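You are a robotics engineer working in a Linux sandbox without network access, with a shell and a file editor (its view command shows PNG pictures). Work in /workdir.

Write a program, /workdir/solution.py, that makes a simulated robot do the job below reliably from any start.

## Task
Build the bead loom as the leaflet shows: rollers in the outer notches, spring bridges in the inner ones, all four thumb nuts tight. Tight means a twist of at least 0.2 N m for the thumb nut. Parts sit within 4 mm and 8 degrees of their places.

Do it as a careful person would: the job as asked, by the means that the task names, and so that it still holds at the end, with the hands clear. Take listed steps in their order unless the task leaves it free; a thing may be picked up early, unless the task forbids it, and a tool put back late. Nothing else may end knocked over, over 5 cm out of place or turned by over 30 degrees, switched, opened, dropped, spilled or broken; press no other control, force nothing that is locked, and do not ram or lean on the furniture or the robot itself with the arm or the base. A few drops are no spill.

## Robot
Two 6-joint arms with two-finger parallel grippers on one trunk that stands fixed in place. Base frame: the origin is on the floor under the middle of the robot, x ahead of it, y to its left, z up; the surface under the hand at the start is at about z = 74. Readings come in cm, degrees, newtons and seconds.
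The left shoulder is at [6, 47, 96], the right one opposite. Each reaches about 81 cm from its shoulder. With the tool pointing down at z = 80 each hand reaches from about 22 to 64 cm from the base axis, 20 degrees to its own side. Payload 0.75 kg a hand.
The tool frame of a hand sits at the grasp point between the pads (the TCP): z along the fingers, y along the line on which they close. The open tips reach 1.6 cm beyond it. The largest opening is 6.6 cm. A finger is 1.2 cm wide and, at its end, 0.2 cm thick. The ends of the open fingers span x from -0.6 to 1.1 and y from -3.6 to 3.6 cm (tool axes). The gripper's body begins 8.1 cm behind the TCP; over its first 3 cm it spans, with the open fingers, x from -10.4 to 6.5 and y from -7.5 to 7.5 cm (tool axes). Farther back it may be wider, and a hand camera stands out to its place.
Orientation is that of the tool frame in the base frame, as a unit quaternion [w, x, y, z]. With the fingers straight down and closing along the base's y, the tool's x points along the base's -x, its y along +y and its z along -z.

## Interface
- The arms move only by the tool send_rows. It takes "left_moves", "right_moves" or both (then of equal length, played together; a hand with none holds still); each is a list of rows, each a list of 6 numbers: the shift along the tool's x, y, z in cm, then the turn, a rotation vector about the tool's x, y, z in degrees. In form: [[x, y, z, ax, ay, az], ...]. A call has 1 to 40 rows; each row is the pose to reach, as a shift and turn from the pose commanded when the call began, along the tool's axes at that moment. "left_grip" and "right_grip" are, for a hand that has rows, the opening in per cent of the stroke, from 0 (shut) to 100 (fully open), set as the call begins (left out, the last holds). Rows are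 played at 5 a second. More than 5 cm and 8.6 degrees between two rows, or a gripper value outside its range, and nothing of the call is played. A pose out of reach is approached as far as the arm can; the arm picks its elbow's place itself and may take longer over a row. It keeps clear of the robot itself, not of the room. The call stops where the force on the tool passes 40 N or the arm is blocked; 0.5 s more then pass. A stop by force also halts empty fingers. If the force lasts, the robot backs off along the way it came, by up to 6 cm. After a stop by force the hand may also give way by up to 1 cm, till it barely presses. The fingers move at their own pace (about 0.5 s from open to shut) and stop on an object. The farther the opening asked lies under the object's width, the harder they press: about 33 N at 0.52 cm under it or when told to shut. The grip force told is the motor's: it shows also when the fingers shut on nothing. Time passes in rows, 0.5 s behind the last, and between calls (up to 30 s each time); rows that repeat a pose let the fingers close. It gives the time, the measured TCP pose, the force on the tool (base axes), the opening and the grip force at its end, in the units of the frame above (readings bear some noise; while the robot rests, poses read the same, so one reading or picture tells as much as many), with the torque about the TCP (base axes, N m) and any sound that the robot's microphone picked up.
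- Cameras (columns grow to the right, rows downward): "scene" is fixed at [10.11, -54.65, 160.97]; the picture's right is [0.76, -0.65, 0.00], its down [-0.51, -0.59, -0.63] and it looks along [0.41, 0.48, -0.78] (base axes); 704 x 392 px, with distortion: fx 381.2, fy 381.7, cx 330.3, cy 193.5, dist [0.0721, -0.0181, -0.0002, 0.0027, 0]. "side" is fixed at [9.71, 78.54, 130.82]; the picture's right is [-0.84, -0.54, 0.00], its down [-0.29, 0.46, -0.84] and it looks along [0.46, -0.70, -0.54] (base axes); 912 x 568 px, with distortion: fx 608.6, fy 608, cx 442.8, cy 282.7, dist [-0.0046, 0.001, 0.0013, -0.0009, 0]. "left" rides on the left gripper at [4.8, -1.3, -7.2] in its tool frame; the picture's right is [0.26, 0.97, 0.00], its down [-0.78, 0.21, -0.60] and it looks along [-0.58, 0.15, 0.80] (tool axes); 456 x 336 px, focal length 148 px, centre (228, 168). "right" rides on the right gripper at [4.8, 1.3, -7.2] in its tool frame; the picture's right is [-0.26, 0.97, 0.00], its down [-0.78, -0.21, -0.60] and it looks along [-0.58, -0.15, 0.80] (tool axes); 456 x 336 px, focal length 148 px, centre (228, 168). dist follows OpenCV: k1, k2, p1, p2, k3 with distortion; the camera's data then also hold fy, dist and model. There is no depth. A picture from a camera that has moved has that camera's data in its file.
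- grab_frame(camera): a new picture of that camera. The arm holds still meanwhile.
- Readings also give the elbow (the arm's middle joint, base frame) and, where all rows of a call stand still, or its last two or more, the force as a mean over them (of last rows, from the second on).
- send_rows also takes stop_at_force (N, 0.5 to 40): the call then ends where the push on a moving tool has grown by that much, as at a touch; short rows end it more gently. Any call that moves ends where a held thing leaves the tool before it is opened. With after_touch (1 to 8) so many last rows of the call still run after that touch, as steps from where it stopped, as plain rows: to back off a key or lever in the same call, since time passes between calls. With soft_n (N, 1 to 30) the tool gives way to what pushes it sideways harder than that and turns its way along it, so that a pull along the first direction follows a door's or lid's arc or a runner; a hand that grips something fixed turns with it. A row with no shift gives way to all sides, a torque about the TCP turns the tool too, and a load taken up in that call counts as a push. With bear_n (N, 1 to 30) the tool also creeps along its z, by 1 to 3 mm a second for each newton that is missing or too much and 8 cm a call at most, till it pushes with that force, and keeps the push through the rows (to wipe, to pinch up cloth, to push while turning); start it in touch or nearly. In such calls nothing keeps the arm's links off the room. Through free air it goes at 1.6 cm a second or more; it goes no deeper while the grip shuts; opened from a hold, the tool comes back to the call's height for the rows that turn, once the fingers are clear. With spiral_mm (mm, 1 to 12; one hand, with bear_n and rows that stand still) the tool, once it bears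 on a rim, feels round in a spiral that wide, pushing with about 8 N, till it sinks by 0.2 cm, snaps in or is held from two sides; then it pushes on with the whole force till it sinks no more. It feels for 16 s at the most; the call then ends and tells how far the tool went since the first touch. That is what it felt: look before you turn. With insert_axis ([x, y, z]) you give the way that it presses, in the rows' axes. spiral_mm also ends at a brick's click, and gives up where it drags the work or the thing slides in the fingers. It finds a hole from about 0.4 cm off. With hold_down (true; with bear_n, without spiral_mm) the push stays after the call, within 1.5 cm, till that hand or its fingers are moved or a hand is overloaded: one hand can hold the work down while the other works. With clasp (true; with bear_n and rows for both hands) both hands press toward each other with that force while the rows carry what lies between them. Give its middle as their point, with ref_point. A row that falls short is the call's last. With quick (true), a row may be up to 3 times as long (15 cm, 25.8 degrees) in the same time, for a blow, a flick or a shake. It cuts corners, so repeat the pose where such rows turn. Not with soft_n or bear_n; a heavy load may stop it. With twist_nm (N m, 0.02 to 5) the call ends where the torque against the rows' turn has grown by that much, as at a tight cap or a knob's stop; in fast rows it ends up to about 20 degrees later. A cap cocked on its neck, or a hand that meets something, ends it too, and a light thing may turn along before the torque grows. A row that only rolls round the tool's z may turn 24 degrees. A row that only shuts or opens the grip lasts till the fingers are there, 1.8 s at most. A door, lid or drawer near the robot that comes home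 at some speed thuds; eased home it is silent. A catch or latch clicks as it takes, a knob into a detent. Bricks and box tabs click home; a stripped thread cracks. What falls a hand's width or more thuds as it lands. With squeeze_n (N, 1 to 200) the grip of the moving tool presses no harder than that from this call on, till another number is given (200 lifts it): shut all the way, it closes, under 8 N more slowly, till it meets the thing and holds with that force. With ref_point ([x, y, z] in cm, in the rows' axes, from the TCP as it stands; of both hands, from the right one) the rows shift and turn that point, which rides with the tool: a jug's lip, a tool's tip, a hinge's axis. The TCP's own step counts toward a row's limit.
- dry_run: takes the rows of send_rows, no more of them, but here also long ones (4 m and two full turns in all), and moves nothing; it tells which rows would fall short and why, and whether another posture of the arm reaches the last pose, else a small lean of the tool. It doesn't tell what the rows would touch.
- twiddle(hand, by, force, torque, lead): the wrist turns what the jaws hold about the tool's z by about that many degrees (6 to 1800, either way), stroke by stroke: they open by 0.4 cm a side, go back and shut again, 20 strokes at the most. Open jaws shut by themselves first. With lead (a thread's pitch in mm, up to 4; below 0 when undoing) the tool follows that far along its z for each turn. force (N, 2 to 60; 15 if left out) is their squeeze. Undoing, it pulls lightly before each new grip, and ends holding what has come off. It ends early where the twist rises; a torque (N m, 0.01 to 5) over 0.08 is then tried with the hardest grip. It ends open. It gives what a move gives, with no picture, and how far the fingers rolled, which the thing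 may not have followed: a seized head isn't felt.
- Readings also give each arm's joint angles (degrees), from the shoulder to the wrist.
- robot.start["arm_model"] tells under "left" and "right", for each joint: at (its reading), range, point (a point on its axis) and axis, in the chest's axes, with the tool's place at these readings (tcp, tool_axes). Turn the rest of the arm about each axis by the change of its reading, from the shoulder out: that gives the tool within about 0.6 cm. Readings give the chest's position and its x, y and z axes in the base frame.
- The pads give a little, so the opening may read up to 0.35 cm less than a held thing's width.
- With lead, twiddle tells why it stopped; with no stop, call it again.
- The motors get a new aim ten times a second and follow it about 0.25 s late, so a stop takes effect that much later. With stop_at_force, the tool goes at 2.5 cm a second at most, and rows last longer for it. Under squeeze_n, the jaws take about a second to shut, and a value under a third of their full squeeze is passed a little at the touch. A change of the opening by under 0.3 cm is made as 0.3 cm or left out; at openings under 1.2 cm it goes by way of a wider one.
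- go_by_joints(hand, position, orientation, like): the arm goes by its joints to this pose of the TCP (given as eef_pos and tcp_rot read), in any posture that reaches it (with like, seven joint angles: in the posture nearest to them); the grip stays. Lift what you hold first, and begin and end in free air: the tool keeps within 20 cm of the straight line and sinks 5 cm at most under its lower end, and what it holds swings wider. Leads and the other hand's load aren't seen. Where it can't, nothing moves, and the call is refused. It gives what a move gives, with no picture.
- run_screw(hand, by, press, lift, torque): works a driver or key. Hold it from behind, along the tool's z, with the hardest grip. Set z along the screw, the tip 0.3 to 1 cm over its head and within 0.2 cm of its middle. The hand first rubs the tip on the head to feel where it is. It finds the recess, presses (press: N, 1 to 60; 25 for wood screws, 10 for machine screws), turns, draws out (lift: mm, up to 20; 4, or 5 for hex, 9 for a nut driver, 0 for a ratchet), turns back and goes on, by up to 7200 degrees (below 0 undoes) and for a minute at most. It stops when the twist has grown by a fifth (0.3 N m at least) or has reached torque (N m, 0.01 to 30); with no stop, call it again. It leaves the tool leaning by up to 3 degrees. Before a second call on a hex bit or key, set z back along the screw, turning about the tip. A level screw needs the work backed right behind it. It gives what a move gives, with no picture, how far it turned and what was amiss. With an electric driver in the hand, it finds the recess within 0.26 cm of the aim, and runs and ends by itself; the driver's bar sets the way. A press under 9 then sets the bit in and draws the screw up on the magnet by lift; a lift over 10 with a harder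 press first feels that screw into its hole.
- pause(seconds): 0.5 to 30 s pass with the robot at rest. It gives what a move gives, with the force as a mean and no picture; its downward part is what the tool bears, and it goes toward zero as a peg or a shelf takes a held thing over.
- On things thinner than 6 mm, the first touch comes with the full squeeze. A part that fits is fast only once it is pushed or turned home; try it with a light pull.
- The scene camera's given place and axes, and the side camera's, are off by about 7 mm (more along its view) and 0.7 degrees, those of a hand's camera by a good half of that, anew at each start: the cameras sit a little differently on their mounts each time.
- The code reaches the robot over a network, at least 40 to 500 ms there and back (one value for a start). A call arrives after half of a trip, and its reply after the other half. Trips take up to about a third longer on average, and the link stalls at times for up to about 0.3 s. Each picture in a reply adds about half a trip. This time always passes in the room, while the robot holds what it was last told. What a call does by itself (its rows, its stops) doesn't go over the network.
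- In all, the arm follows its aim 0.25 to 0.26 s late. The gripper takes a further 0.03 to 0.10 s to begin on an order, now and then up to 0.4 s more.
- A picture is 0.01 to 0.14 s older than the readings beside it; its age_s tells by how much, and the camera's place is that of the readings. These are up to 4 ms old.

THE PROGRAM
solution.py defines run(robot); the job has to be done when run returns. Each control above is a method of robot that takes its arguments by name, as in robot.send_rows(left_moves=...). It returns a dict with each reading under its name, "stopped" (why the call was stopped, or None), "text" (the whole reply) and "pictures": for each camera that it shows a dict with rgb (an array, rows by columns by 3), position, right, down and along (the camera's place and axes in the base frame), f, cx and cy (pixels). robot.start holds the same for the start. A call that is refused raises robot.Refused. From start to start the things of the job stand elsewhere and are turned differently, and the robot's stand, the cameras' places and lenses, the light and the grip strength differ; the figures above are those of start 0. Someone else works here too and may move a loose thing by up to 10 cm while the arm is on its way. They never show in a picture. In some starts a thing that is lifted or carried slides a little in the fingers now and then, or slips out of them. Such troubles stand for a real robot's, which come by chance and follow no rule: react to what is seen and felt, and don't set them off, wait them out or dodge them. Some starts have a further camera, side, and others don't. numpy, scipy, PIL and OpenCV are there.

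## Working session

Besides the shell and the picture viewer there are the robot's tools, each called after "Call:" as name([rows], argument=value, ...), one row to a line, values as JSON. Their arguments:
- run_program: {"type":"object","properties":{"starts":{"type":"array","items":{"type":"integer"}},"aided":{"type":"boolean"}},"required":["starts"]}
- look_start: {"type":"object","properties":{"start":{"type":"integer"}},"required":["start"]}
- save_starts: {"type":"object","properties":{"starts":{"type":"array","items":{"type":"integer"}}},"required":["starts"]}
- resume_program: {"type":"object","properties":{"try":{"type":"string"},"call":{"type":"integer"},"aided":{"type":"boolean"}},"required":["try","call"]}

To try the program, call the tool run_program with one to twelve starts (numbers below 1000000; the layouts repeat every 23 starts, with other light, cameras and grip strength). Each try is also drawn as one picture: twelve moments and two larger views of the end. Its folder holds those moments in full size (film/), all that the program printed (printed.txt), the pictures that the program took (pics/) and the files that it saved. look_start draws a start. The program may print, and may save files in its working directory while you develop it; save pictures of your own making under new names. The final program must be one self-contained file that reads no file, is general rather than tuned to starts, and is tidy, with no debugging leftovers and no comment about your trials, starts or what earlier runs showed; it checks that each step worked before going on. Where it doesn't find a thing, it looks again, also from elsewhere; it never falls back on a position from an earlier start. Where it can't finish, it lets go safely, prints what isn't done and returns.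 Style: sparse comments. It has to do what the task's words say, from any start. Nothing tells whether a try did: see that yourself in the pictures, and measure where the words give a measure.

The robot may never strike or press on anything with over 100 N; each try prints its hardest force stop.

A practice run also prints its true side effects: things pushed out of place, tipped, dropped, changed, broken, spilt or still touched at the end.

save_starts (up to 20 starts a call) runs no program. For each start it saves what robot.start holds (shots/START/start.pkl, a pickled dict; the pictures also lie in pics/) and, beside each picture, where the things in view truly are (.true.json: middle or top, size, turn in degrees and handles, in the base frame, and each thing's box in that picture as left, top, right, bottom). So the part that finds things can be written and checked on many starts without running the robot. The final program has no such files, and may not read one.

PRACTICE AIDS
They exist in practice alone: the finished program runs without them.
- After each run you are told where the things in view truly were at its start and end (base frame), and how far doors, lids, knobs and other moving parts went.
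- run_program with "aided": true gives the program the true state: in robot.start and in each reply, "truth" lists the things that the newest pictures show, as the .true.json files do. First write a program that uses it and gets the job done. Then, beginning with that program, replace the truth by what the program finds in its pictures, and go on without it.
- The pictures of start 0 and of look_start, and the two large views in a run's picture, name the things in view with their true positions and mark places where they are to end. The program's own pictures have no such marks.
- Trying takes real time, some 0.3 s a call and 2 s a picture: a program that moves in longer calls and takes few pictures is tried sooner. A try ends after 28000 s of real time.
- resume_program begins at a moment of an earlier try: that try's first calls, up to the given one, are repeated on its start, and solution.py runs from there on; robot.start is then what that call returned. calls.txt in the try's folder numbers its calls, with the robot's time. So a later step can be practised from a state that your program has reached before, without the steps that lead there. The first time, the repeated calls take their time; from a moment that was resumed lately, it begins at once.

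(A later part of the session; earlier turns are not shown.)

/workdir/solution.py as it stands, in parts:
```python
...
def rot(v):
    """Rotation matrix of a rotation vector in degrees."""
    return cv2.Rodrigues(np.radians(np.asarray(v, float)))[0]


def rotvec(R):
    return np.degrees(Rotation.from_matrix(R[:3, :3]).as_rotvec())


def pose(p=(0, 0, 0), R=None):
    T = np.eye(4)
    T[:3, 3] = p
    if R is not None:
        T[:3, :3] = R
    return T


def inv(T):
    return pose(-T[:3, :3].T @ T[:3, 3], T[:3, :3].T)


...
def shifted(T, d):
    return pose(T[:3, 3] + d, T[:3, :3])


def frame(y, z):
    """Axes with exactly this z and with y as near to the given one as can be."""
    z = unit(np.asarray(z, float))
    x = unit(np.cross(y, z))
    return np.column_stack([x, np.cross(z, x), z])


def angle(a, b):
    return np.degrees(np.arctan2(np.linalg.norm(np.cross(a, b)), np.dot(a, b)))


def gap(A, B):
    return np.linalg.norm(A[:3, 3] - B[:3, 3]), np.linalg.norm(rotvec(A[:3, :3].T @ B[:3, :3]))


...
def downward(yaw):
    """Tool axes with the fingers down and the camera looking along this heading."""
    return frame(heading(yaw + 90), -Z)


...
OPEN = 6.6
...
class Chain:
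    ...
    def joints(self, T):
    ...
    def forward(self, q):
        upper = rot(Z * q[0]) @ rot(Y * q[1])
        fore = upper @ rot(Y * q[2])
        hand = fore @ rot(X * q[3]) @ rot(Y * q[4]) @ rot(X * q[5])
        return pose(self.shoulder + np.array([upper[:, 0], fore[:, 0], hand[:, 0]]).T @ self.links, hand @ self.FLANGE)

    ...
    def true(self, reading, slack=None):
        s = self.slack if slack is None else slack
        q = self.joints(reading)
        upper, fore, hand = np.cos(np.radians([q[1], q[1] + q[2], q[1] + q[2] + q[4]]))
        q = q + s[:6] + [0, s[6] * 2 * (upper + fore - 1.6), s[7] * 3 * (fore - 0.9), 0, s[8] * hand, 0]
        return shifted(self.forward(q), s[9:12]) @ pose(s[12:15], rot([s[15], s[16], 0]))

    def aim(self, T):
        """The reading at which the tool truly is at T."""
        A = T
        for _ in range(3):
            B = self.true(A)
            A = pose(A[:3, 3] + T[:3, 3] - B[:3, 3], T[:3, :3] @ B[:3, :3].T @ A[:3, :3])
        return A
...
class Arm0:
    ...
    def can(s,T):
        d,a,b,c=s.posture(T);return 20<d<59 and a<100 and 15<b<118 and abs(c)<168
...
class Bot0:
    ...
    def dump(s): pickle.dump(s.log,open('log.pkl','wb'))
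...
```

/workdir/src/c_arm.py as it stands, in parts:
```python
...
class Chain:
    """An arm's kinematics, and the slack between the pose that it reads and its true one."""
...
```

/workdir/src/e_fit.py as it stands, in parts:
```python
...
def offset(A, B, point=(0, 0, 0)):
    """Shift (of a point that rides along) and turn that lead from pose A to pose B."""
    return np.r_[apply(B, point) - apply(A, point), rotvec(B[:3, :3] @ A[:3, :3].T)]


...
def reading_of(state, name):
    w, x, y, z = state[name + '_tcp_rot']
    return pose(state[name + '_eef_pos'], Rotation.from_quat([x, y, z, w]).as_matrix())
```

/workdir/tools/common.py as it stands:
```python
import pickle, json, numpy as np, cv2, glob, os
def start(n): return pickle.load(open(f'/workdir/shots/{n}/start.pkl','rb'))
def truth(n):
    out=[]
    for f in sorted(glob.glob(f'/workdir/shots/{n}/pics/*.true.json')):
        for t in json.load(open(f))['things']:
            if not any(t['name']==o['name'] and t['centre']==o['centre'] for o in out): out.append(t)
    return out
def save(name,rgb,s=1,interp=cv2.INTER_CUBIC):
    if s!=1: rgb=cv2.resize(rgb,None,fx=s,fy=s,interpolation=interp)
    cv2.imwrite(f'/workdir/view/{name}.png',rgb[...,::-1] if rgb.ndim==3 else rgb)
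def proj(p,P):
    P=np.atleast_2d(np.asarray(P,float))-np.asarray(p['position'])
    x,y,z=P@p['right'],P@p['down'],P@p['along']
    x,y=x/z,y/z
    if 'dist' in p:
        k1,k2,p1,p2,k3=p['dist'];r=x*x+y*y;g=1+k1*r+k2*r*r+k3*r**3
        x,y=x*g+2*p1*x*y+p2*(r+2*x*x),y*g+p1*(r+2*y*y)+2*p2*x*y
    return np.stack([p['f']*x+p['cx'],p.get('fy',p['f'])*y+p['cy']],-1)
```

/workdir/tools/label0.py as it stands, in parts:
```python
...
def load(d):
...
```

View /workdir/view/m.png

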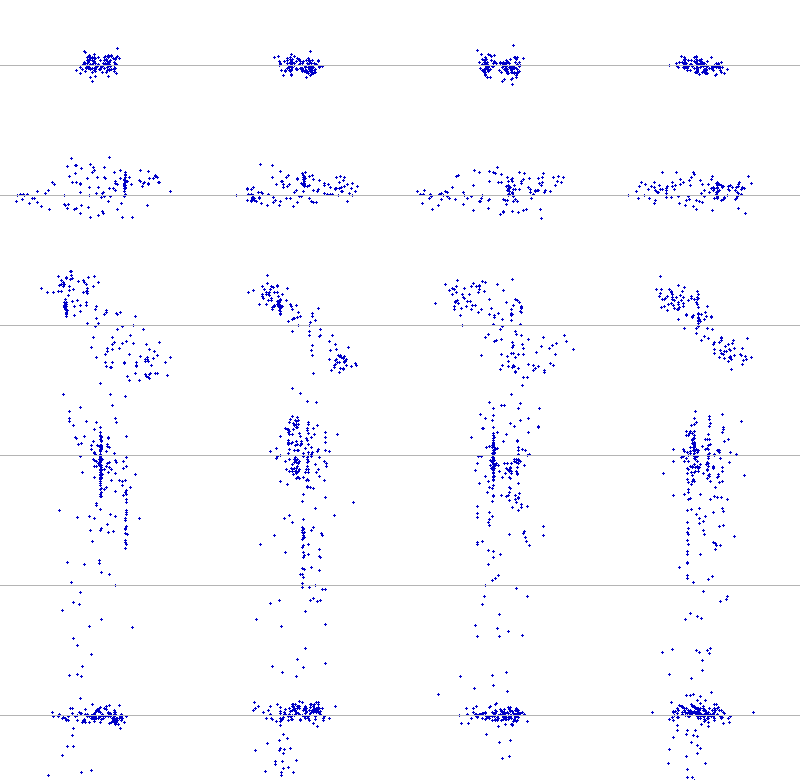

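```bash
cd /workdir && cat > src/h_motion.py <<'EOF'


# ---------------------------------------------------------------- moving an arm

class Arm(Chain):
    """Moves the tool to true poses, leading each joint's command through its friction."""

    FRICTION = np.array([0.25, 0.85, 0.6, 0.35, 0.45, 0.4])
    LIMITS = np.array([[-100, -100, 20, -100, 12, -168], [170, 100, 150, 100, 118, 168]])

    def __init__(self, link, name):
        super().__init__(link.state, name)
        self.link, self.lead, self.fix, self.held = link, np.zeros(6), np.eye(4), None

    def read(self, what):
        return self.link.state[f'{self.name}_{what}']

    def reading(self):
        return reading_of(self.link.state, self.name)

    def tool(self):
        return self.fix @ self.true(self.reading())

    def posture(self, T):
        return self.joints(self.aim(inv(self.fix) @ T))

    def reaches(self, T, spare=0.0):
        q = self.posture(T)
        return (q > self.LIMITS[0] + spare).all() and (q < self.LIMITS[1] - spare).all()

    def line(self, A, B, pace):
        """Poses from A to B, easing in and out, with the wrist rolling the way that it can."""
        first, last = self.joints(A)[5], self.joints(B)[5]
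        span = max(np.linalg.norm(B[:3, 3] - A[:3, 3]) / pace, angle(A[:3, 2], B[:3, 2]) / 6, abs(last - first) / 6)
        n = int(span + 1) + 2 * (span > 2)
        speed = np.minimum(np.minimum(np.arange(n), np.arange(n)[::-1]) + 1, 3)
        poses = [A]
        for t in np.cumsum(speed) / speed.sum():
            T = (1 - t) * A + t * B
            T = pose(T[:3, 3], frame(poses[-1][:3, 1], T[:3, 2]))
            roll = (1 - t) * first + t * last - self.joints(T)[5]
            poses.append(T @ pose(R=rot(Z * roll)))
        return poses[1:]

    def go(self, *targets, pace=3.5, hold=1, grip=None, **options):
        """Goes through these true poses in straight lines; gives the last reply."""
        path = [self.reading()]
        for T in targets:
            path += self.line(path[-1], self.aim(inv(self.fix) @ T), pace)
        q = np.array([self.joints(T) for T in path])
        commands, at, lead = [q[0] + self.lead], q[0], self.lead
        for want in q[1:]:
            moves = np.abs(want - at) > 0.04
            at, lead = np.where(moves, want, at), np.where(moves, np.sign(want - at) * self.FRICTION, lead)
            while True:
                shift, turn = gap(self.forward(commands[-1]), self.forward(at + lead))
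                share = 1 / np.ceil(max(shift / 4.8, turn / 8.3, 1))
                commands.append(commands[-1] + share * (at + lead - commands[-1]))
                if share == 1:
                    break
        commands += commands[-1:] * hold
        if grip is not None:
            options[self.name + '_grip'] = float(np.clip(100 * grip / OPEN, 0, 100))
        for i in range(0, len(commands) - 1, 40):
            origin, *poses = map(self.forward, commands[i:i + 41])
            reply = self.send([inv(origin) @ T for T in poses], **options)
            if reply['stopped']:
                return reply
        self.lead = np.clip(commands[-1] - self.joints(self.reading()), -self.FRICTION, self.FRICTION)
        moved = np.abs(self.joints(self.reading()) - q[0]) > 0.2
        self.lead = np.where(moved & (np.abs(lead) == self.FRICTION) & (lead * self.lead > -0.1), lead, self.lead)
        return reply

    def send(self, steps, **options):
        rows = [np.r_[T[:3, 3], rotvec(T)].tolist() for T in steps]
        reply = self.link.call('send_rows', **{self.name + '_moves': rows}, **options)
        if reply['stopped']:
            self.lead = np.zeros(6)
        return reply


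class Link:
    """The robot, with its latest readings."""

    def __init__(self, robot):
        self.robot, self.state = robot, dict(robot.start)

    def call(self, control, **arguments):
        reply = getattr(self.robot, control)(**arguments)
        self.state.update(reply)
        return reply
EOF
cat > exp/servo.py <<'EOF'
import pickle
def run(robot):
    L=Link(robot);out=[];rng=np.random.default_rng(1)
    for name in('left','right'):
        a=Arm(L,name)
        def go(T,tag,**k):
            q0=a.joints(a.reading());l0=a.lead.copy();r=a.go(T,**k);out.append(dict(tag=tag,arm=name,E=offset(T,a.tool(),[0,0,4]),q0=q0,q=a.joints(a.reading()),want=a.posture(T),l0=l0,lead=a.lead.copy(),t=r['clock'],stop=r['stopped']))
        if name=='left': Arm(L,'right').go(pose([33,-38,100],downward(0)))
        for i in range(7):
            T=pose([rng.uniform(32,46),a.side*rng.uniform(6,16),93],downward(rng.choice([-90,90])+rng.normal(0,5)))
            if not a.reaches(T): continue
            go(T,'long');go(T,'again1');go(T,'again2')
            T=shifted(T,[*rng.normal(0,.25,2),-2]);go(T,'down2',pace=1);go(T,'d again1');go(T,'d again2')
            T=shifted(T,[0,0,-.6]);go(T,'down.6',pace=.3)
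            T=shifted(T,[0,0,-3]);go(T,'down3',pace=.6)
            go(pose([rng.uniform(35,50),a.side*rng.uniform(20,40),96],downward(rng.uniform(-60,60))),'away')
        a.go(pose([33,a.side*38,100],downward(0)))
    pickle.dump(out,open('out.pkl','wb'))
EOF
cat src/[a-h]_*.py exp/servo.py > solution.py; cat /tmp/train1.txt
```

```text
20 2s loss 4.993 [0.02 0.43 0.17 0.   0.   0.01 0.   0.02 0.   0.   0.21]
1000 95s loss 1.391 [0.51 0.78 0.88 0.58 0.02 0.59 0.05 0.53 0.28 0.53 0.85]
2000 192s loss 0.960 [0.46 0.87 0.9  0.54 0.58 0.58 0.23 0.58 0.35 0.57 0.85]
```

Call:
run_program(starts=[1,5,9])

```text
start 1: the program ran to its end; ended at 288 s after 129 calls; force stops 0; side effects: none; picture: runs/008_start1/film.png
truly, at the start (base frame, cm): loom base middle [48.4, 4.8, 78.4], turned -161.0 degrees; warp roller middle [42.4, 60.1, 75.1], turned -115.0 degrees; spring bridge middle [44.5, 40.0, 76.3], turned -90.0 degrees; loom cheek middle [57.0, 32.3, 77.5], turned -90.0 degrees; clamp bar middle [52.8, 34.4, 75.3], turned -68.0 degrees; loom cheek middle [56.9, 44.7, 77.5], turned -45.0 degrees; clamp bar middle [44.7, 32.9, 75.3], turned -117.0 degrees; warp roller middle [47.4, -33.4, 75.1], turned 101.0 degrees; spring bridge middle [44.5, -23.0, 76.3], turned -90.0 degrees; loom cheek middle [57.0, -15.3, 77.5], turned -90.0 degrees; clamp bar middle [51.7, -17.1, 75.3], turned 73.0 degrees; loom cheek middle [57.0, -25.7, 77.5], turned -90.0 degrees; clamp bar middle [45.6, -10.5, 75.3], turned -7.0 degrees; thumb nut middle [28.7, 25.7, 74.7], turned 138.0 degrees; thumb nut middle [38.0, 32.7, 75.5], turned -124.0 degrees; thumb nut middle [35.6, -22.6, 74.8], turned 95.0 degrees
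truly, at the end (base frame, cm): loom base middle [48.4, 4.8, 78.4], turned -161.0 degrees; warp roller middle [42.4, 60.1, 75.1], turned -115.0 degrees; spring bridge middle [44.5, 40.0, 76.3], turned -90.0 degrees; loom cheek middle [57.0, 32.3, 77.5], turned -90.0 degrees; clamp bar middle [52.8, 34.4, 75.3], turned -68.0 degrees; loom cheek middle [56.9, 44.7, 77.5], turned -45.0 degrees; clamp bar middle [44.7, 32.9, 75.3], turned -117.0 degrees; warp roller middle [47.4, -33.4, 75.1], turned 101.0 degrees; spring bridge middle [44.5, -23.0, 76.3], turned -90.0 degrees; loom cheek middle [57.0, -15.3, 77.5], turned -90.0 degrees; clamp bar middle [51.7, -17.1, 75.3], turned 73.0 degrees; loom cheek middle [57.0, -25.7, 77.5], turned -90.0 degrees; clamp bar middle [45.6, -10.5, 75.3], turned -7.0 degrees; thumb nut middle [28.7, 25.7, 74.7], turned 138.0 degrees; thumb nut middle [38.0, 32.7, 75.5], turned -124.0 degrees; thumb nut middle [35.6, -22.6, 74.8], turned 95.0 degrees

start 5: the program ran to its end; ended at 292 s after 129 calls; force stops 0; side effects: none; picture: runs/008_start5/film.png
truly, at the start (base frame, cm): loom base middle [43.5, -2.1, 78.4], turned 164.0 degrees; warp roller middle [45.0, 36.1, 75.9], turned -89.0 degrees; spring bridge middle [45.1, 31.1, 76.3], turned -89.0 degrees; loom cheek middle [57.8, 23.7, 77.5], turned -89.0 degrees; clamp bar middle [52.1, 23.6, 75.3], turned -89.0 degrees; loom cheek middle [70.1, 35.6, 76.7], turned -57.0 degrees; clamp bar middle [43.5, 23.1, 75.3], turned -108.0 degrees; warp roller middle [44.5, -38.0, 75.9], turned -90.0 degrees; spring bridge middle [44.5, -33.0, 76.3], turned -90.0 degrees; loom cheek middle [58.5, -31.5, 77.5], turned 171.0 degrees; clamp bar middle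 [55.5, -36.6, 75.3], turned 164.0 degrees; loom cheek middle [66.9, -38.3, 76.7], turned 137.0 degrees; clamp bar middle [49.0, -22.4, 75.3], turned 12.0 degrees; thumb nut middle [59.1, 15.7, 74.7], turned 58.0 degrees; thumb nut middle [35.7, 25.4, 74.7], turned -115.0 degrees; thumb nut middle [36.7, -19.1, 74.9], turned -159.0 degrees
truly, at the end (base frame, cm): loom base middle [43.5, -2.1, 78.4], turned 164.0 degrees; warp roller middle [45.0, 36.1, 75.9], turned -89.0 degrees; spring bridge middle [45.1, 31.1, 76.3], turned -89.0 degrees; loom cheek middle [57.8, 23.7, 77.5], turned -89.0 degrees; clamp bar middle [52.1, 23.6, 75.3], turned -89.0 degrees; loom cheek middle [70.1, 35.6, 76.7], turned -57.0 degrees; clamp bar middle [43.5, 23.1, 75.3], turned -108.0 degrees; warp roller middle [44.5, -38.0, 75.9], turned -90.0 degrees; spring bridge middle [44.5, -33.0, 76.3], turned -90.0 degrees; loom cheek middle [58.5, -31.5, 77.5], turned 171.0 degrees; clamp bar middle [55.5, -36.6, 75.3], turned 164.0 degrees; loom cheek middle [66.9, -38.3, 76.7], turned 137.0 degrees; clamp bar middle [49.0, -22.4, 75.3], turned 12.0 degrees; thumb nut middle [59.1, 15.7, 74.7], turned 58.0 degrees; thumb nut middle [35.7, 25.4, 74.7], turned -115.0 degrees; thumb nut middle [36.7, -19.1, 74.9], turned -159.0 degrees

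start 9: the program ran to its end; ended at 301 s after 129 calls; force stops 0; side effects: none; picture: runs/008_start9/film.png
truly, at the start (base frame, cm): loom base middle [39.7, -2.1, 78.4], turned 126.0 degrees; warp roller middle [53.4, 35.4, 75.9], turned -114.0 degrees; spring bridge middle [44.5, 30.0, 76.3], turned -90.0 degrees; loom cheek middle [57.1, 27.7, 77.5], turned 140.0 degrees; clamp bar middle [44.9, 24.2, 75.3], turned 93.0 degrees; loom cheek middle [67.9, 34.6, 76.7], turned 56.0 degrees; clamp bar middle [35.3, 23.5, 74.5], turned -90.0 degrees; warp roller middle [44.5, -38.0, 75.9], turned -90.0 degrees; spring bridge middle [44.5, -33.0, 76.3], turned -90.0 degrees; loom cheek middle [57.5, -21.1, 77.5], turned 74.0 degrees; clamp bar middle [51.1, -22.4, 75.3], turned -86.0 degrees; loom cheek middle [58.4, -32.4, 77.5], turned -42.0 degrees; clamp bar middle [42.5, -26.9, 75.3], turned -5.0 degrees; thumb nut middle [33.5, 17.2, 74.7], turned 49.0 degrees; thumb nut middle [40.5, 22.2, 75.5], turned -15.0 degrees; thumb nut middle [35.5, -30.9, 74.8], turned 42.0 degrees
truly, at the end (base frame, cm): loom base middle [39.7, -2.1, 78.4], turned 126.0 degrees; warp roller middle [53.4, 35.4, 75.9], turned -114.0 degrees; spring bridge middle [44.5, 30.0, 76.3], turned -90.0 degrees; loom cheek middle [57.1, 27.7, 77.5], turned 140.0 degrees; clamp bar middle [44.9, 24.2, 75.3], turned 93.0 degrees; loom cheek middle [67.9, 34.6, 76.7], turned 56.0 degrees; clamp bar middle [35.3, 23.5, 74.5], turned -90.0 degrees; warp roller middle [44.5, -38.0, 75.9], turned -90.0 degrees; spring bridge middle [44.5, -33.0, 76.3], turned -90.0 degrees; loom cheek middle [57.5, -21.1, 77.5], turned 74.0 degrees; clamp bar middle [51.1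, -22.4, 75.3], turned -86.0 degrees; loom cheek middle [58.4, -32.4, 77.5], turned -42.0 degrees; clamp bar middle [42.5, -26.9, 75.3], turned -5.0 degrees; thumb nut middle [33.5, 17.2, 74.7], turned 49.0 degrees; thumb nut middle [40.5, 22.2, 75.5], turned -15.0 degrees; thumb nut middle [35.5, -30.9, 74.8], turned 42.0 degrees
```

```bash
cd /workdir/tools && cat > sv.py <<'EOF'
from lib import *
O=sum([pickle.load(open(f,'rb')) for f in glob.glob('../runs/%s_*/out.pkl'%sys.argv[1])],[])
for tag in dict.fromkeys(o['tag'] for o in O):
    S=[o for o in O if o['tag']==tag];E=np.array([o['E'] for o in S]);l=np.hypot(E[:,0],E[:,1]);J=np.array([(o['want']-o['q']) for o in S]);sg=np.sign([o['want']-o['q0'] for o in S])
    print('%-9s'%tag,len(S),'lat med %.2f p90 %.2f max %.2f | z mean %.2f sd %.2f |'%(np.median(l),np.percentile(l,90),l.max(),E[:,2].mean(),E[:,2].std()),'short',(J*sg).mean(0),'bias',J.mean(0),'sd',J.std(0))
print([o['stop'] for o in O if o['stop']])
EOF
python3 sv.py 008; cat /tmp/train1.txt
```

```text
long      42 lat med 0.26 p90 0.46 max 0.67 | z mean -0.18 sd 0.29 | short [-0.29 -0.41 -0.32 -0.46 -0.21 -0.27] bias [-0.03 -0.44  0.42 -0.11 -0.28 -0.19] sd [0.33 0.39 0.69 0.6  0.41 0.38]
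again1    42 lat med 0.32 p90 0.56 max 0.70 | z mean -0.06 sd 0.36 | short [-0.2   0.05 -0.13 -0.19 -0.32 -0.34] bias [ 0.06 -0.05 -0.01 -0.02  0.08  0.18] sd [0.24 0.38 0.56 0.41 0.5  0.42]
again2    42 lat med 0.29 p90 0.55 max 0.77 | z mean -0.01 sd 0.26 | short [-0.18 -0.1  -0.23 -0.2  -0.31 -0.32] bias [-0.06 -0.01 -0.02 -0.02 -0.1  -0.13] sd [0.24 0.22 0.48 0.32 0.43 0.38]
down2     42 lat med 0.27 p90 0.47 max 0.69 | z mean -0.10 sd 0.21 | short [-0.13 -0.07 -0.11 -0.22 -0.26 -0.27] bias [ 0.03 -0.06 -0.11  0.03  0.26  0.09] sd [0.21 0.22 0.48 0.34 0.42 0.4 ]
d again1  42 lat med 0.31 p90 0.42 max 0.52 | z mean 0.11 sd 0.18 | short [-0.13 -0.03 -0.31 -0.3  -0.3  -0.31] bias [-0.03  0.01  0.2   0.02 -0.22 -0.03] sd [0.22 0.24 0.48 0.38 0.46 0.43]
d again2  42 lat med 0.35 p90 0.53 max 0.71 | z mean -0.00 sd 0.21 | short [-0.16 -0.11 -0.39 -0.35 -0.38 -0.34] bias [ 0.02 -0.01  0.01 -0.03  0.03  0.09] sd [0.22 0.22 0.54 0.4  0.59 0.44]
down.6    42 lat med 0.30 p90 0.46 max 0.60 | z mean -0.12 sd 0.22 | short [-0.15 -0.11 -0.2  -0.27 -0.23 -0.27] bias [-0.02 -0.07 -0.14  0.07  0.22 -0.05] sd [0.2  0.19 0.46 0.38 0.47 0.45]
down3     42 lat med 0.24 p90 0.53 max 0.75 | z mean 0.02 sd 0.21 | short [-0.12  0.05 -0.06 -0.27 -0.18 -0.37] bias [ 0.    0.05 -0.06 -0.02  0.18  0.05] sd [0.2  0.2  0.52 0.33 0.36 0.48]
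away      42 lat med 0.32 p90 0.50 max 0.62 | z mean 0.17 sd 0.23 | short [-0.31 -0.36 -0.17 -0.55 -0.14 -0.32] bias [-0.    0.36 -0.13  0.02 -0.3   0.05] sd [0.37 0.35 0.51 0.89 0.46 0.61]
[]
20 2s loss 4.993 [0.02 0.43 0.17 0.   0.   0.01 0.   0.02 0.   0.   0.21]
1000 95s loss 1.391 [0.51 0.78 0.88 0.58 0.02 0.59 0.05 0.53 0.28 0.53 0.85]
2000 192s loss 0.960 [0.46 0.87 0.9  0.54 0.58 0.58 0.23 0.58 0.35 0.57 0.85]
3000 284s loss 0.822 [0.69 0.9  0.92 0.78 0.73 0.78 0.16 0.66 0.46 0.68 0.89]
4000 379s loss 0.706 [0.65 0.92 0.91 0.77 0.76 0.74 0.27 0.59 0.53 0.69 0.89]
5000 471s loss 0.667 [0.58 0.92 0.91 0.77 0.74 0.79 0.28 0.59 0.55 0.71 0.87]
```

```bash
cd /workdir && cat > exp/servo2.py <<'EOF'
import pickle
def run(robot):
    L=Link(robot);out=[];rng=np.random.default_rng(int(robot.start['left_eef_pos'][0]*100));A=[Arm(L,n) for n in('left','right')]
    for a in A: a.go(pose([33,a.side*38,100],downward(0)))
    for a,p in zip(A,([42,15,92],[45,-28,92])): a.go(pose(p,downward(-90*a.side)))
    Q=[a.joints(a.reading()) for a in A];Q0=[q.copy() for q in Q]
    for i in range(200):
        n=1 if i<100 else 4;k={};D=[]
        for j,a in enumerate(A):
            d=rng.normal(0,1,6)*a.FRICTION*1.6*rng.choice([1,.4,0],6,p=[.6,.3,.1])-.15*(Q[j]-Q0[j]);o=inv(a.forward(Q[j]));S=[o@a.forward(Q[j]+d*t/n) for t in range(1,n+1)];Q[j]=Q[j]+d
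            k[a.name+'_moves']=[np.r_[T[:3,3],rotvec(T)].tolist() for T in S+S[-1:]]
        L.call('send_rows',**k);out.append([[Q[j],a.joints(a.reading()),a.read('joint angles')[:2]+a.read('joint angles')[3:]] for j,a in enumerate(A)])
    pickle.dump(np.array(out),open('out.pkl','wb'))
EOF
cat src/[a-h]_*.py exp/servo2.py > solution.py
```

```text
(no output)
```

Call:
run_program(starts=[1,5])

```text
start 1: the program ran to its end; ended at 291 s after 204 calls; force stops 0; side effects: none; picture: runs/009_start1/film.png
truly, at the start (base frame, cm): loom base middle [48.4, 4.8, 78.4], turned -161.0 degrees; warp roller middle [42.4, 60.1, 75.1], turned -115.0 degrees; spring bridge middle [44.5, 40.0, 76.3], turned -90.0 degrees; loom cheek middle [57.0, 32.3, 77.5], turned -90.0 degrees; clamp bar middle [52.8, 34.4, 75.3], turned -68.0 degrees; loom cheek middle [56.9, 44.7, 77.5], turned -45.0 degrees; clamp bar middle [44.7, 32.9, 75.3], turned -117.0 degrees; warp roller middle [47.4, -33.4, 75.1], turned 101.0 degrees; spring bridge middle [44.5, -23.0, 76.3], turned -90.0 degrees; loom cheek middle [57.0, -15.3, 77.5], turned -90.0 degrees; clamp bar middle [51.7, -17.1, 75.3], turned 73.0 degrees; loom cheek middle [57.0, -25.7, 77.5], turned -90.0 degrees; clamp bar middle [45.6, -10.5, 75.3], turned -7.0 degrees; thumb nut middle [28.7, 25.7, 74.7], turned 138.0 degrees; thumb nut middle [38.0, 32.7, 75.5], turned -124.0 degrees; thumb nut middle [35.6, -22.6, 74.8], turned 95.0 degrees
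truly, at the end (base frame, cm): loom base middle [48.4, 4.8, 78.4], turned -161.0 degrees; warp roller middle [42.4, 60.1, 75.1], turned -115.0 degrees; spring bridge middle [44.5, 40.0, 76.3], turned -90.0 degrees; loom cheek middle [57.0, 32.3, 77.5], turned -90.0 degrees; clamp bar middle [52.8, 34.4, 75.3], turned -68.0 degrees; loom cheek middle [56.9, 44.7, 77.5], turned -45.0 degrees; clamp bar middle [44.7, 32.9, 75.3], turned -117.0 degrees; warp roller middle [47.4, -33.4, 75.1], turned 101.0 degrees; spring bridge middle [44.5, -23.0, 76.3], turned -90.0 degrees; loom cheek middle [57.0, -15.3, 77.5], turned -90.0 degrees; clamp bar middle [51.7, -17.1, 75.3], turned 73.0 degrees; loom cheek middle [57.0, -25.7, 77.5], turned -90.0 degrees; clamp bar middle [45.6, -10.5, 75.3], turned -7.0 degrees; thumb nut middle [28.7, 25.7, 74.7], turned 138.0 degrees; thumb nut middle [38.0, 32.7, 75.5], turned -124.0 degrees; thumb nut middle [35.6, -22.6, 74.8], turned 95.0 degrees

start 5: the program ran to its end; ended at 303 s after 204 calls; force stops 0; side effects: none; picture: runs/009_start5/film.png
truly, at the start (base frame, cm): loom base middle [43.5, -2.1, 78.4], turned 164.0 degrees; warp roller middle [45.0, 36.1, 75.9], turned -89.0 degrees; spring bridge middle [45.1, 31.1, 76.3], turned -89.0 degrees; loom cheek middle [57.8, 23.7, 77.5], turned -89.0 degrees; clamp bar middle [52.1, 23.6, 75.3], turned -89.0 degrees; loom cheek middle [70.1, 35.6, 76.7], turned -57.0 degrees; clamp bar middle [43.5, 23.1, 75.3], turned -108.0 degrees; warp roller middle [44.5, -38.0, 75.9], turned -90.0 degrees; spring bridge middle [44.5, -33.0, 76.3], turned -90.0 degrees; loom cheek middle [58.5, -31.5, 77.5], turned 171.0 degrees; clamp bar middle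 [55.5, -36.6, 75.3], turned 164.0 degrees; loom cheek middle [66.9, -38.3, 76.7], turned 137.0 degrees; clamp bar middle [49.0, -22.4, 75.3], turned 12.0 degrees; thumb nut middle [59.1, 15.7, 74.7], turned 58.0 degrees; thumb nut middle [35.7, 25.4, 74.7], turned -115.0 degrees; thumb nut middle [36.7, -19.1, 74.9], turned -159.0 degrees
truly, at the end (base frame, cm): loom base middle [43.5, -2.1, 78.4], turned 164.0 degrees; warp roller middle [45.0, 36.1, 75.9], turned -89.0 degrees; spring bridge middle [45.1, 31.1, 76.3], turned -89.0 degrees; loom cheek middle [57.8, 23.7, 77.5], turned -89.0 degrees; clamp bar middle [52.1, 23.6, 75.3], turned -89.0 degrees; loom cheek middle [70.1, 35.6, 76.7], turned -57.0 degrees; clamp bar middle [43.5, 23.1, 75.3], turned -108.0 degrees; warp roller middle [44.5, -38.0, 75.9], turned -90.0 degrees; spring bridge middle [44.5, -33.0, 76.3], turned -90.0 degrees; loom cheek middle [58.5, -31.5, 77.5], turned 171.0 degrees; clamp bar middle [55.5, -36.6, 75.3], turned 164.0 degrees; loom cheek middle [66.9, -38.3, 76.7], turned 137.0 degrees; clamp bar middle [49.0, -22.4, 75.3], turned 12.0 degrees; thumb nut middle [59.1, 15.7, 74.7], turned 58.0 degrees; thumb nut middle [35.7, 25.4, 74.7], turned -115.0 degrees; thumb nut middle [36.7, -19.1, 74.9], turned -159.0 degrees
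```

```bash
cd /workdir/tools && cat > sv2.py <<'EOF'
from lib import *
ims=[]
for f in sorted(glob.glob('../runs/009_*/out.pkl')):
    O=pickle.load(open(f,'rb'))
    for h in(0,1):
        C,M=O[:,h,0],O[:,h,1];lag=C-M;mid=lag.mean(0);pre=C[1:]-M[:-1]-mid;post=lag[1:]-mid;row=[];txt=[]
        for j in range(6):
            im=np.full((200,300,3),255,np.uint8);im[100]=im[:,150]=200;s=[140,45,45,90,90,90][j];im[:,0]=0
            for i,(a,b) in enumerate(zip(pre[:,j],post[:,j])): cv2.circle(im,(int(150+a*s),int(100-b*s)),1,(220,0,0) if i<100 else (0,0,220),-1)
            row.append(im);bs=np.arange(.05,1.3,.02);r=[np.std(post[:,j]-np.clip(pre[:,j],-b,b)) for b in bs];txt.append('%.2f(%.2f)'%(bs[np.argmin(r)],min(r)))
        ims.append(np.hstack(row));print(f[8:18],h,*txt,'drift',lag[100:].mean(0)-lag[:100].mean(0))
print(np.sort(M[:,0])[80:110])
save('m',np.vstack(ims))
EOF
python3 sv2.py
```

```text
009_start1 0 0.17(0.06) 0.83(0.11) 0.25(0.22) 0.11(0.12) 0.19(0.22) 0.15(0.14) drift [-0.02 -0.08 -0.02 -0.01  0.07  0.01]
009_start1 1 0.17(0.07) 0.77(0.11) 0.39(0.17) 0.13(0.13) 0.15(0.17) 0.13(0.15) drift [ 0.03 -0.01 -0.03 -0.04 -0.03  0.02]
009_start5 0 0.17(0.07) 0.85(0.10) 0.29(0.18) 0.13(0.13) 0.13(0.20) 0.15(0.15) drift [-0.01  0.02 -0.05  0.02  0.01 -0.14]
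009_start5 1 0.13(0.08) 0.75(0.12) 0.33(0.15) 0.15(0.12) 0.15(0.20) 0.09(0.18) drift [-0.05 -0.15 -0.09  0.02  0.22 -0.08]
[26.12 26.12 26.13 26.13 26.14 26.14 26.15 26.15 26.15 26.16 26.16 26.17 26.18 26.2  26.21 26.23 26.25 26.25 26.25 26.25 26.26 26.26 26.28 26.28 26.28 26.28 26.28 26.29 26.29 26.3 ]
```

View /workdir/view/m.png

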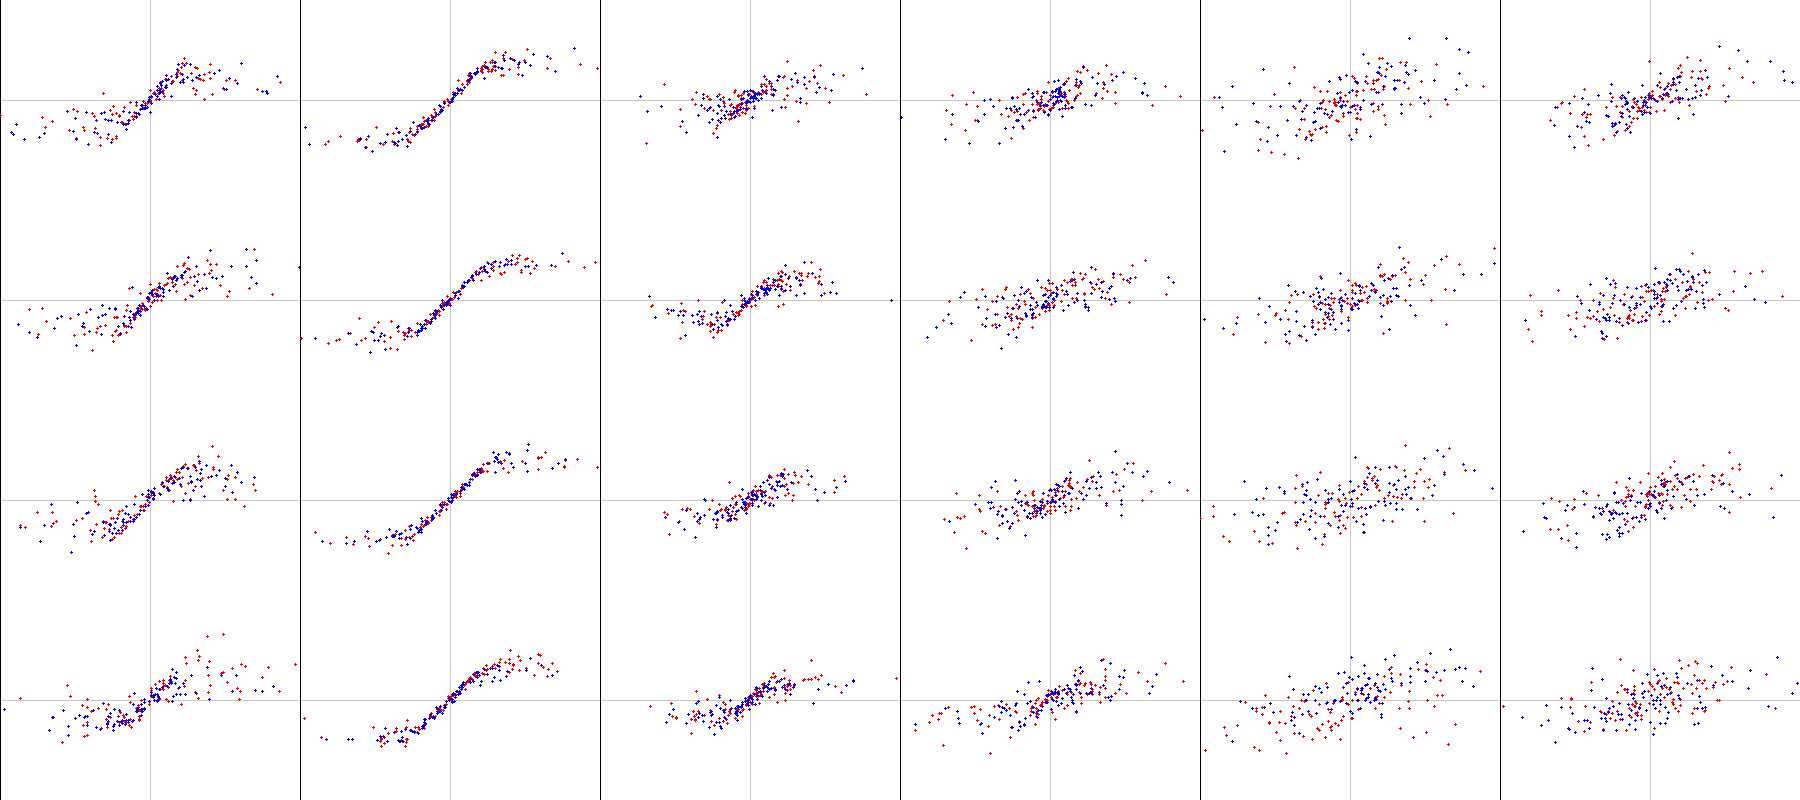

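```bash
cd /workdir/tools && cat > sv3.py <<'EOF'
from lib import *
ch=Chain(start(0),'left');B=np.array([.16,.8,.33,.13,.15,.13]);RS=[]
for f in sorted(glob.glob('../runs/009_*/out.pkl')):
    O=pickle.load(open(f,'rb'))
    for h in(0,1):
        C,M=O[:,h,0],O[:,h,1];lag=C-M;mid=lag.mean(0);pre=C[1:]-M[:-1]-mid;post=lag[1:]-mid;r=post-np.clip(pre,-B,B);RS.append(r)
        big=abs(pre)>2*B;ac=[np.mean((r[1:]*r[:-1])[(big[1:]&big[:-1])[:,j],j])/np.mean(r[big[:,j],j]**2) for j in range(6)]
        E=np.array([offset(ch.forward(m),ch.forward(m+x)) for m,x in zip(M[1:],r)])
        print('ac',np.array(ac),'cart sd',E.std(0),'slope',np.array([np.polyfit(np.diff(C,axis=0)[:,j],r[:,j],1)[0] for j in range(6)]))
print(np.corrcoef(np.vstack(RS).T))
out=pickle.load(open('../runs/007_start0/out.pkl','rb'));Q=np.array([ch.joints(e['T']) for e in out[101:121]]);print((Q-Q[0]).T)
EOF
python3 sv3.py; cat /tmp/train1.txt | tail -3
```

```text
ac [-0.06  0.72  0.28 -0.31  0.13 -0.25] cart sd [0.07 0.06 0.1  0.16 0.17 0.14] slope [ 0.01  0.03 -0.07  0.03  0.06  0.09]
ac [ 0.23  0.15  0.66 -0.02  0.15 -0.24] cart sd [0.07 0.06 0.08 0.14 0.18 0.14] slope [0.03 0.   0.02 0.05 0.06 0.03]
ac [ 0.04 -0.18  0.01  0.19  0.05  0.21] cart sd [0.06 0.06 0.08 0.15 0.16 0.13] slope [-0.01  0.02 -0.    0.02  0.04  0.04]
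ac [ 0.45  0.04 -0.04  0.05  0.15  0.1 ] cart sd [0.07 0.06 0.1  0.14 0.19 0.15] slope [-0.04 -0.02 -0.    0.07  0.02 -0.01]
[[ 1.    0.07 -0.04 -0.44  0.    0.4 ]
 [ 0.07  1.   -0.51 -0.02  0.4   0.06]
 [-0.04 -0.51  1.    0.01 -0.61 -0.05]
 [-0.44 -0.02  0.01  1.   -0.02 -0.44]
 [ 0.    0.4  -0.61 -0.02  1.    0.03]
 [ 0.4   0.06 -0.05 -0.44  0.03  1.  ]]
[[ 0.    0.06  0.02  0.02  0.07  0.07  0.08  0.03 -0.05 -0.1  -0.09 -0.05 -0.09 -0.09 -0.04 -0.08 -0.08 -0.08 -0.08 -0.09]
 [ 0.   -0.06 -0.05 -0.05 -0.05 -0.05 -0.07 -0.07 -0.07 -0.07 -0.07 -0.07 -0.07 -0.06 -0.07 -0.05 -0.05 -0.05 -0.05 -0.05]
 [ 0.   -0.03 -0.07 -0.07 -0.07 -0.07 -0.04 -0.04 -0.05 -0.05 -0.05 -0.05 -0.05 -0.05 -0.05 -0.07 -0.07 -0.07 -0.07 -0.07]
 [ 0.   -0.11  0.01  0.01 -0.1  -0.1  -0.11  0.01  0.    0.12  0.11 -0.01  0.1   0.1  -0.02  0.1   0.1   0.1   0.11  0.11]
 [ 0.   -0.02  0.01  0.01  0.01  0.01 -0.   -0.   -0.   -0.    0.   -0.    0.    0.   -0.    0.01  0.01  0.01  0.01  0.01]
 [ 0.    0.42  1.15  1.15  1.88  1.88  1.4   0.84  0.27 -0.37 -0.93 -1.26 -1.9  -2.47 -2.79 -2.7  -2.05 -1.89 -1.25 -0.52]]
5000 471s loss 0.667 [0.58 0.92 0.91 0.77 0.74 0.79 0.28 0.59 0.55 0.71 0.87]
6000 567s loss 0.616 [0.57 0.93 0.93 0.84 0.8  0.82 0.51 0.66 0.63 0.83 0.86]
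7000 665s loss 0.593 [0.7  0.94 0.93 0.83 0.84 0.75 0.51 0.68 0.6  0.8  0.9 ]
```

```bash
cd /workdir && python3 - <<'EOF'
s=open('src/h_motion.py').read()
a=s.index("    def go(self");b=s.index("class Link")
s=s[:a]+'''    def go(self, *targets, pace=3.5, hold=1, grip=None, free=True, **options):
        """Goes through these true poses in straight lines; free says that the tool ends touching nothing."""
        path = [self.reading()]
        for T in targets:
            path += self.line(path[-1], self.aim(inv(self.fix) @ T), pace)
        q = np.array([self.joints(T) for T in path])
        commands, lead = [self.command], self.lead
        for before, want in zip(q, q[1:]):
            lead = np.clip(lead + (want - before) * self.FRICTION / 0.1, -self.FRICTION, self.FRICTION)
            step = want + lead + self.sag - commands[-1]
            shift, turn = gap(self.forward(commands[-1]), self.forward(commands[-1] + step))
            n = int(max(shift / 4.7, turn / 8.2)) + 1
            commands += list(commands[-1] + np.outer(np.arange(1, n + 1) / n, step))
        commands += commands[-1:] * hold
        if grip is not None:
            options[self.name + '_grip'] = float(np.clip(100 * grip / OPEN, 0, 100))
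        for i in range(0, len(commands) - 1, 40):
            origin, *poses = map(self.forward, commands[i:i + 41])
            reply = self.send([inv(origin) @ T for T in poses], **options)
            if reply['stopped']:
                return reply
        now = self.joints(self.reading())
        rest = commands[-1] - self.sag - now
        moved = (np.abs(lead) == self.FRICTION) & ((np.abs(now - q[0]) > 1) | ((now - q[0]) * np.sign(lead) > 0.12))
        self.command, self.lead = commands[-1], np.where(moved, lead, np.clip(rest, -self.FRICTION, self.FRICTION))
        if free:
            self.sag = self.sag + (rest - self.lead) * (1.0 if self.lost or np.abs(now - q[0]).max() > 12 else 0.45)
            self.lost = False
        return reply

    def send(self, steps, **options):
        rows = [np.r_[T[:3, 3], rotvec(T)].tolist() for T in steps]
        reply = self.link.call('send_rows', **{self.name + '_moves': rows}, **options)
        if reply['stopped'] or 'bear_n' in options:
            self.lose_track()
        return reply

    def lose_track(self):
        """After a call in which the robot chose the command itself."""
        self.command, self.lead, self.lost = self.joints(self.reading()) + self.sag, np.zeros(6), True


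'''+s[b:]
s=s.replace("[0.25, 0.85, 0.6, 0.35, 0.45, 0.4]","[0.14, 0.76, 0.3, 0.1, 0.1, 0.1]").replace("self.link, self.lead, self.fix, self.held = link, np.zeros(6), np.eye(4), None","self.link, self.sag, self.fix, self.held = link, np.zeros(6), np.eye(4), None\n        self.lose_track()")
open('src/h_motion.py','w').write(s)
EOF
sed -i "s/lead=a.lead.copy(),/lead=a.lead.copy(),sag=a.sag.copy(),/;s/for i in range(7)/for i in range(10)/" exp/servo.py; cat src/[a-h]_*.py exp/servo.py > solution.py
```

```text
(no output)
```

Call:
run_program(starts=[1,5])

```text
start 1: the program ran to its end; ended at 397 s after 183 calls; force stops 0; side effects: none; picture: runs/010_start1/film.png
truly, at the start (base frame, cm): loom base middle [48.4, 4.8, 78.4], turned -161.0 degrees; warp roller middle [42.4, 60.1, 75.1], turned -115.0 degrees; spring bridge middle [44.5, 40.0, 76.3], turned -90.0 degrees; loom cheek middle [57.0, 32.3, 77.5], turned -90.0 degrees; clamp bar middle [52.8, 34.4, 75.3], turned -68.0 degrees; loom cheek middle [56.9, 44.7, 77.5], turned -45.0 degrees; clamp bar middle [44.7, 32.9, 75.3], turned -117.0 degrees; warp roller middle [47.4, -33.4, 75.1], turned 101.0 degrees; spring bridge middle [44.5, -23.0, 76.3], turned -90.0 degrees; loom cheek middle [57.0, -15.3, 77.5], turned -90.0 degrees; clamp bar middle [51.7, -17.1, 75.3], turned 73.0 degrees; loom cheek middle [57.0, -25.7, 77.5], turned -90.0 degrees; clamp bar middle [45.6, -10.5, 75.3], turned -7.0 degrees; thumb nut middle [28.7, 25.7, 74.7], turned 138.0 degrees; thumb nut middle [38.0, 32.7, 75.5], turned -124.0 degrees; thumb nut middle [35.6, -22.6, 74.8], turned 95.0 degrees
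truly, at the end (base frame, cm): loom base middle [48.4, 4.8, 78.4], turned -161.0 degrees; warp roller middle [42.4, 60.1, 75.1], turned -115.0 degrees; spring bridge middle [44.5, 40.0, 76.3], turned -90.0 degrees; loom cheek middle [57.0, 32.3, 77.5], turned -90.0 degrees; clamp bar middle [52.8, 34.4, 75.3], turned -68.0 degrees; loom cheek middle [56.9, 44.7, 77.5], turned -45.0 degrees; clamp bar middle [44.7, 32.9, 75.3], turned -117.0 degrees; warp roller middle [47.4, -33.4, 75.1], turned 101.0 degrees; spring bridge middle [44.5, -23.0, 76.3], turned -90.0 degrees; loom cheek middle [57.0, -15.3, 77.5], turned -90.0 degrees; clamp bar middle [51.7, -17.1, 75.3], turned 73.0 degrees; loom cheek middle [57.0, -25.7, 77.5], turned -90.0 degrees; clamp bar middle [45.6, -10.5, 75.3], turned -7.0 degrees; thumb nut middle [28.7, 25.7, 74.7], turned 138.0 degrees; thumb nut middle [38.0, 32.7, 75.5], turned -124.0 degrees; thumb nut middle [35.6, -22.6, 74.8], turned 95.0 degrees

start 5: the program ran to its end; ended at 405 s after 183 calls; force stops 0; side effects: none; picture: runs/010_start5/film.png
truly, at the start (base frame, cm): loom base middle [43.5, -2.1, 78.4], turned 164.0 degrees; warp roller middle [45.0, 36.1, 75.9], turned -89.0 degrees; spring bridge middle [45.1, 31.1, 76.3], turned -89.0 degrees; loom cheek middle [57.8, 23.7, 77.5], turned -89.0 degrees; clamp bar middle [52.1, 23.6, 75.3], turned -89.0 degrees; loom cheek middle [70.1, 35.6, 76.7], turned -57.0 degrees; clamp bar middle [43.5, 23.1, 75.3], turned -108.0 degrees; warp roller middle [44.5, -38.0, 75.9], turned -90.0 degrees; spring bridge middle [44.5, -33.0, 76.3], turned -90.0 degrees; loom cheek middle [58.5, -31.5, 77.5], turned 171.0 degrees; clamp bar middle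 [55.5, -36.6, 75.3], turned 164.0 degrees; loom cheek middle [66.9, -38.3, 76.7], turned 137.0 degrees; clamp bar middle [49.0, -22.4, 75.3], turned 12.0 degrees; thumb nut middle [59.1, 15.7, 74.7], turned 58.0 degrees; thumb nut middle [35.7, 25.4, 74.7], turned -115.0 degrees; thumb nut middle [36.7, -19.1, 74.9], turned -159.0 degrees
truly, at the end (base frame, cm): loom base middle [43.5, -2.1, 78.4], turned 164.0 degrees; warp roller middle [45.0, 36.1, 75.9], turned -89.0 degrees; spring bridge middle [45.1, 31.1, 76.3], turned -89.0 degrees; loom cheek middle [57.8, 23.7, 77.5], turned -89.0 degrees; clamp bar middle [52.1, 23.6, 75.3], turned -89.0 degrees; loom cheek middle [70.1, 35.6, 76.7], turned -57.0 degrees; clamp bar middle [43.5, 23.1, 75.3], turned -108.0 degrees; warp roller middle [44.5, -38.0, 75.9], turned -90.0 degrees; spring bridge middle [44.5, -33.0, 76.3], turned -90.0 degrees; loom cheek middle [58.5, -31.5, 77.5], turned 171.0 degrees; clamp bar middle [55.5, -36.6, 75.3], turned 164.0 degrees; loom cheek middle [66.9, -38.3, 76.7], turned 137.0 degrees; clamp bar middle [49.0, -22.4, 75.3], turned 12.0 degrees; thumb nut middle [59.1, 15.7, 74.7], turned 58.0 degrees; thumb nut middle [35.7, 25.4, 74.7], turned -115.0 degrees; thumb nut middle [36.7, -19.1, 74.9], turned -159.0 degrees
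```

```bash
cd /workdir/tools && python3 sv.py 010; python3 -c "
from lib import *
O=pickle.load(open('../runs/010_start1/out.pkl','rb'))
print(np.array([o['sag'] for o in O[7:60:9]+O[8:60:9]]))"; tail -4 /tmp/train1.txt
```

```text
long      40 lat med 0.16 p90 0.28 max 0.42 | z mean -0.26 sd 0.23 | short [-0.06 -0.25  0.13 -0.37  0.07  0.18] bias [-0.04 -0.27 -0.06 -0.07  0.07  0.03] sd [0.16 0.27 0.39 0.43 0.33 0.35]
again1    40 lat med 0.08 p90 0.15 max 0.24 | z mean 0.02 sd 0.17 | short [ 0.01  0.1  -0.14  0.03 -0.22 -0.02] bias [ 0.01 -0.16  0.31  0.02 -0.25 -0.05] sd [0.1  0.21 0.46 0.16 0.35 0.19]
again2    40 lat med 0.10 p90 0.17 max 0.23 | z mean 0.00 sd 0.12 | short [0.08 0.11 0.12 0.02 0.1  0.05] bias [ 0.01 -0.06  0.13  0.03 -0.08 -0.04] sd [0.1  0.2  0.26 0.12 0.2  0.19]
down2     40 lat med 0.11 p90 0.19 max 0.23 | z mean 0.08 sd 0.12 | short [ 0.04  0.11  0.02 -0.01  0.07  0.06] bias [ 0.03  0.08  0.02  0.01 -0.07  0.04] sd [0.07 0.19 0.3  0.12 0.27 0.18]
d again1  40 lat med 0.08 p90 0.14 max 0.18 | z mean -0.03 sd 0.09 | short [ 0.03  0.01  0.04  0.01 -0.02  0.08] bias [ 0.02 -0.02 -0.02 -0.   -0.01  0.05] sd [0.08 0.15 0.2  0.13 0.17 0.19]
d again2  40 lat med 0.09 p90 0.14 max 0.22 | z mean -0.05 sd 0.07 | short [0.04 0.04 0.03 0.03 0.06 0.09] bias [ 0.01 -0.04 -0.04 -0.03  0.02  0.06] sd [0.07 0.11 0.17 0.11 0.17 0.14]
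down.6    40 lat med 0.09 p90 0.15 max 0.18 | z mean 0.05 sd 0.10 | short [ 0.02  0.06 -0.   -0.03  0.01 -0.01] bias [ 0.01  0.06 -0.   -0.01 -0.01  0.02] sd [0.05 0.14 0.24 0.13 0.22 0.16]
down3     40 lat med 0.08 p90 0.16 max 0.19 | z mean 0.06 sd 0.12 | short [0.01 0.03 0.07 0.01 0.09 0.03] bias [ 0.    0.03  0.07  0.   -0.09  0.  ] sd [0.07 0.16 0.31 0.15 0.29 0.16]
away      40 lat med 0.15 p90 0.25 max 0.31 | z mean 0.14 sd 0.20 | short [-0.11 -0.33 -0.11 -0.03  0.02  0.17] bias [ 0.01  0.33 -0.17  0.07  0.14 -0.09] sd [0.19 0.25 0.27 0.52 0.25 0.36]
[]
[[ 0.15 -0.28 -0.05 -0.29  0.03  0.2 ]
 [-0.02 -0.32 -0.   -0.25  0.02  0.31]
 [ 0.04 -0.47  0.3  -0.23 -0.31  0.11]
 [ 0.15 -0.42  0.14 -0.22 -0.19  0.42]
 [-0.02 -0.66  0.45 -0.02 -0.42 -0.07]
 [-0.08 -0.4  -0.01 -0.06 -0.01  0.05]
 [ 0.1  -0.28 -0.35  0.34  0.18 -0.09]
 [ 0.11  0.13 -0.16  0.07  0.1   0.11]
 [-0.09 -0.32 -0.36  0.51  0.26 -0.2 ]
 [-0.03 -0.33  0.03  0.63 -0.09 -0.24]
 [-0.04 -0.36  0.05  0.41  0.07  0.  ]
 [-0.24 -0.   -0.01  0.51  0.13 -0.29]]
7000 665s loss 0.593 [0.7  0.94 0.93 0.83 0.84 0.75 0.51 0.68 0.6  0.8  0.9 ]
8000 774s loss 0.562 [0.66 0.94 0.94 0.86 0.86 0.87 0.51 0.66 0.67 0.75 0.88]
9000 874s loss 0.541 [0.69 0.95 0.93 0.87 0.86 0.86 0.49 0.64 0.66 0.8  0.9 ]
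10000 971s loss 0.518 [0.59 0.95 0.93 0.83 0.89 0.85 0.58 0.69 0.62 0.85 0.88]
```

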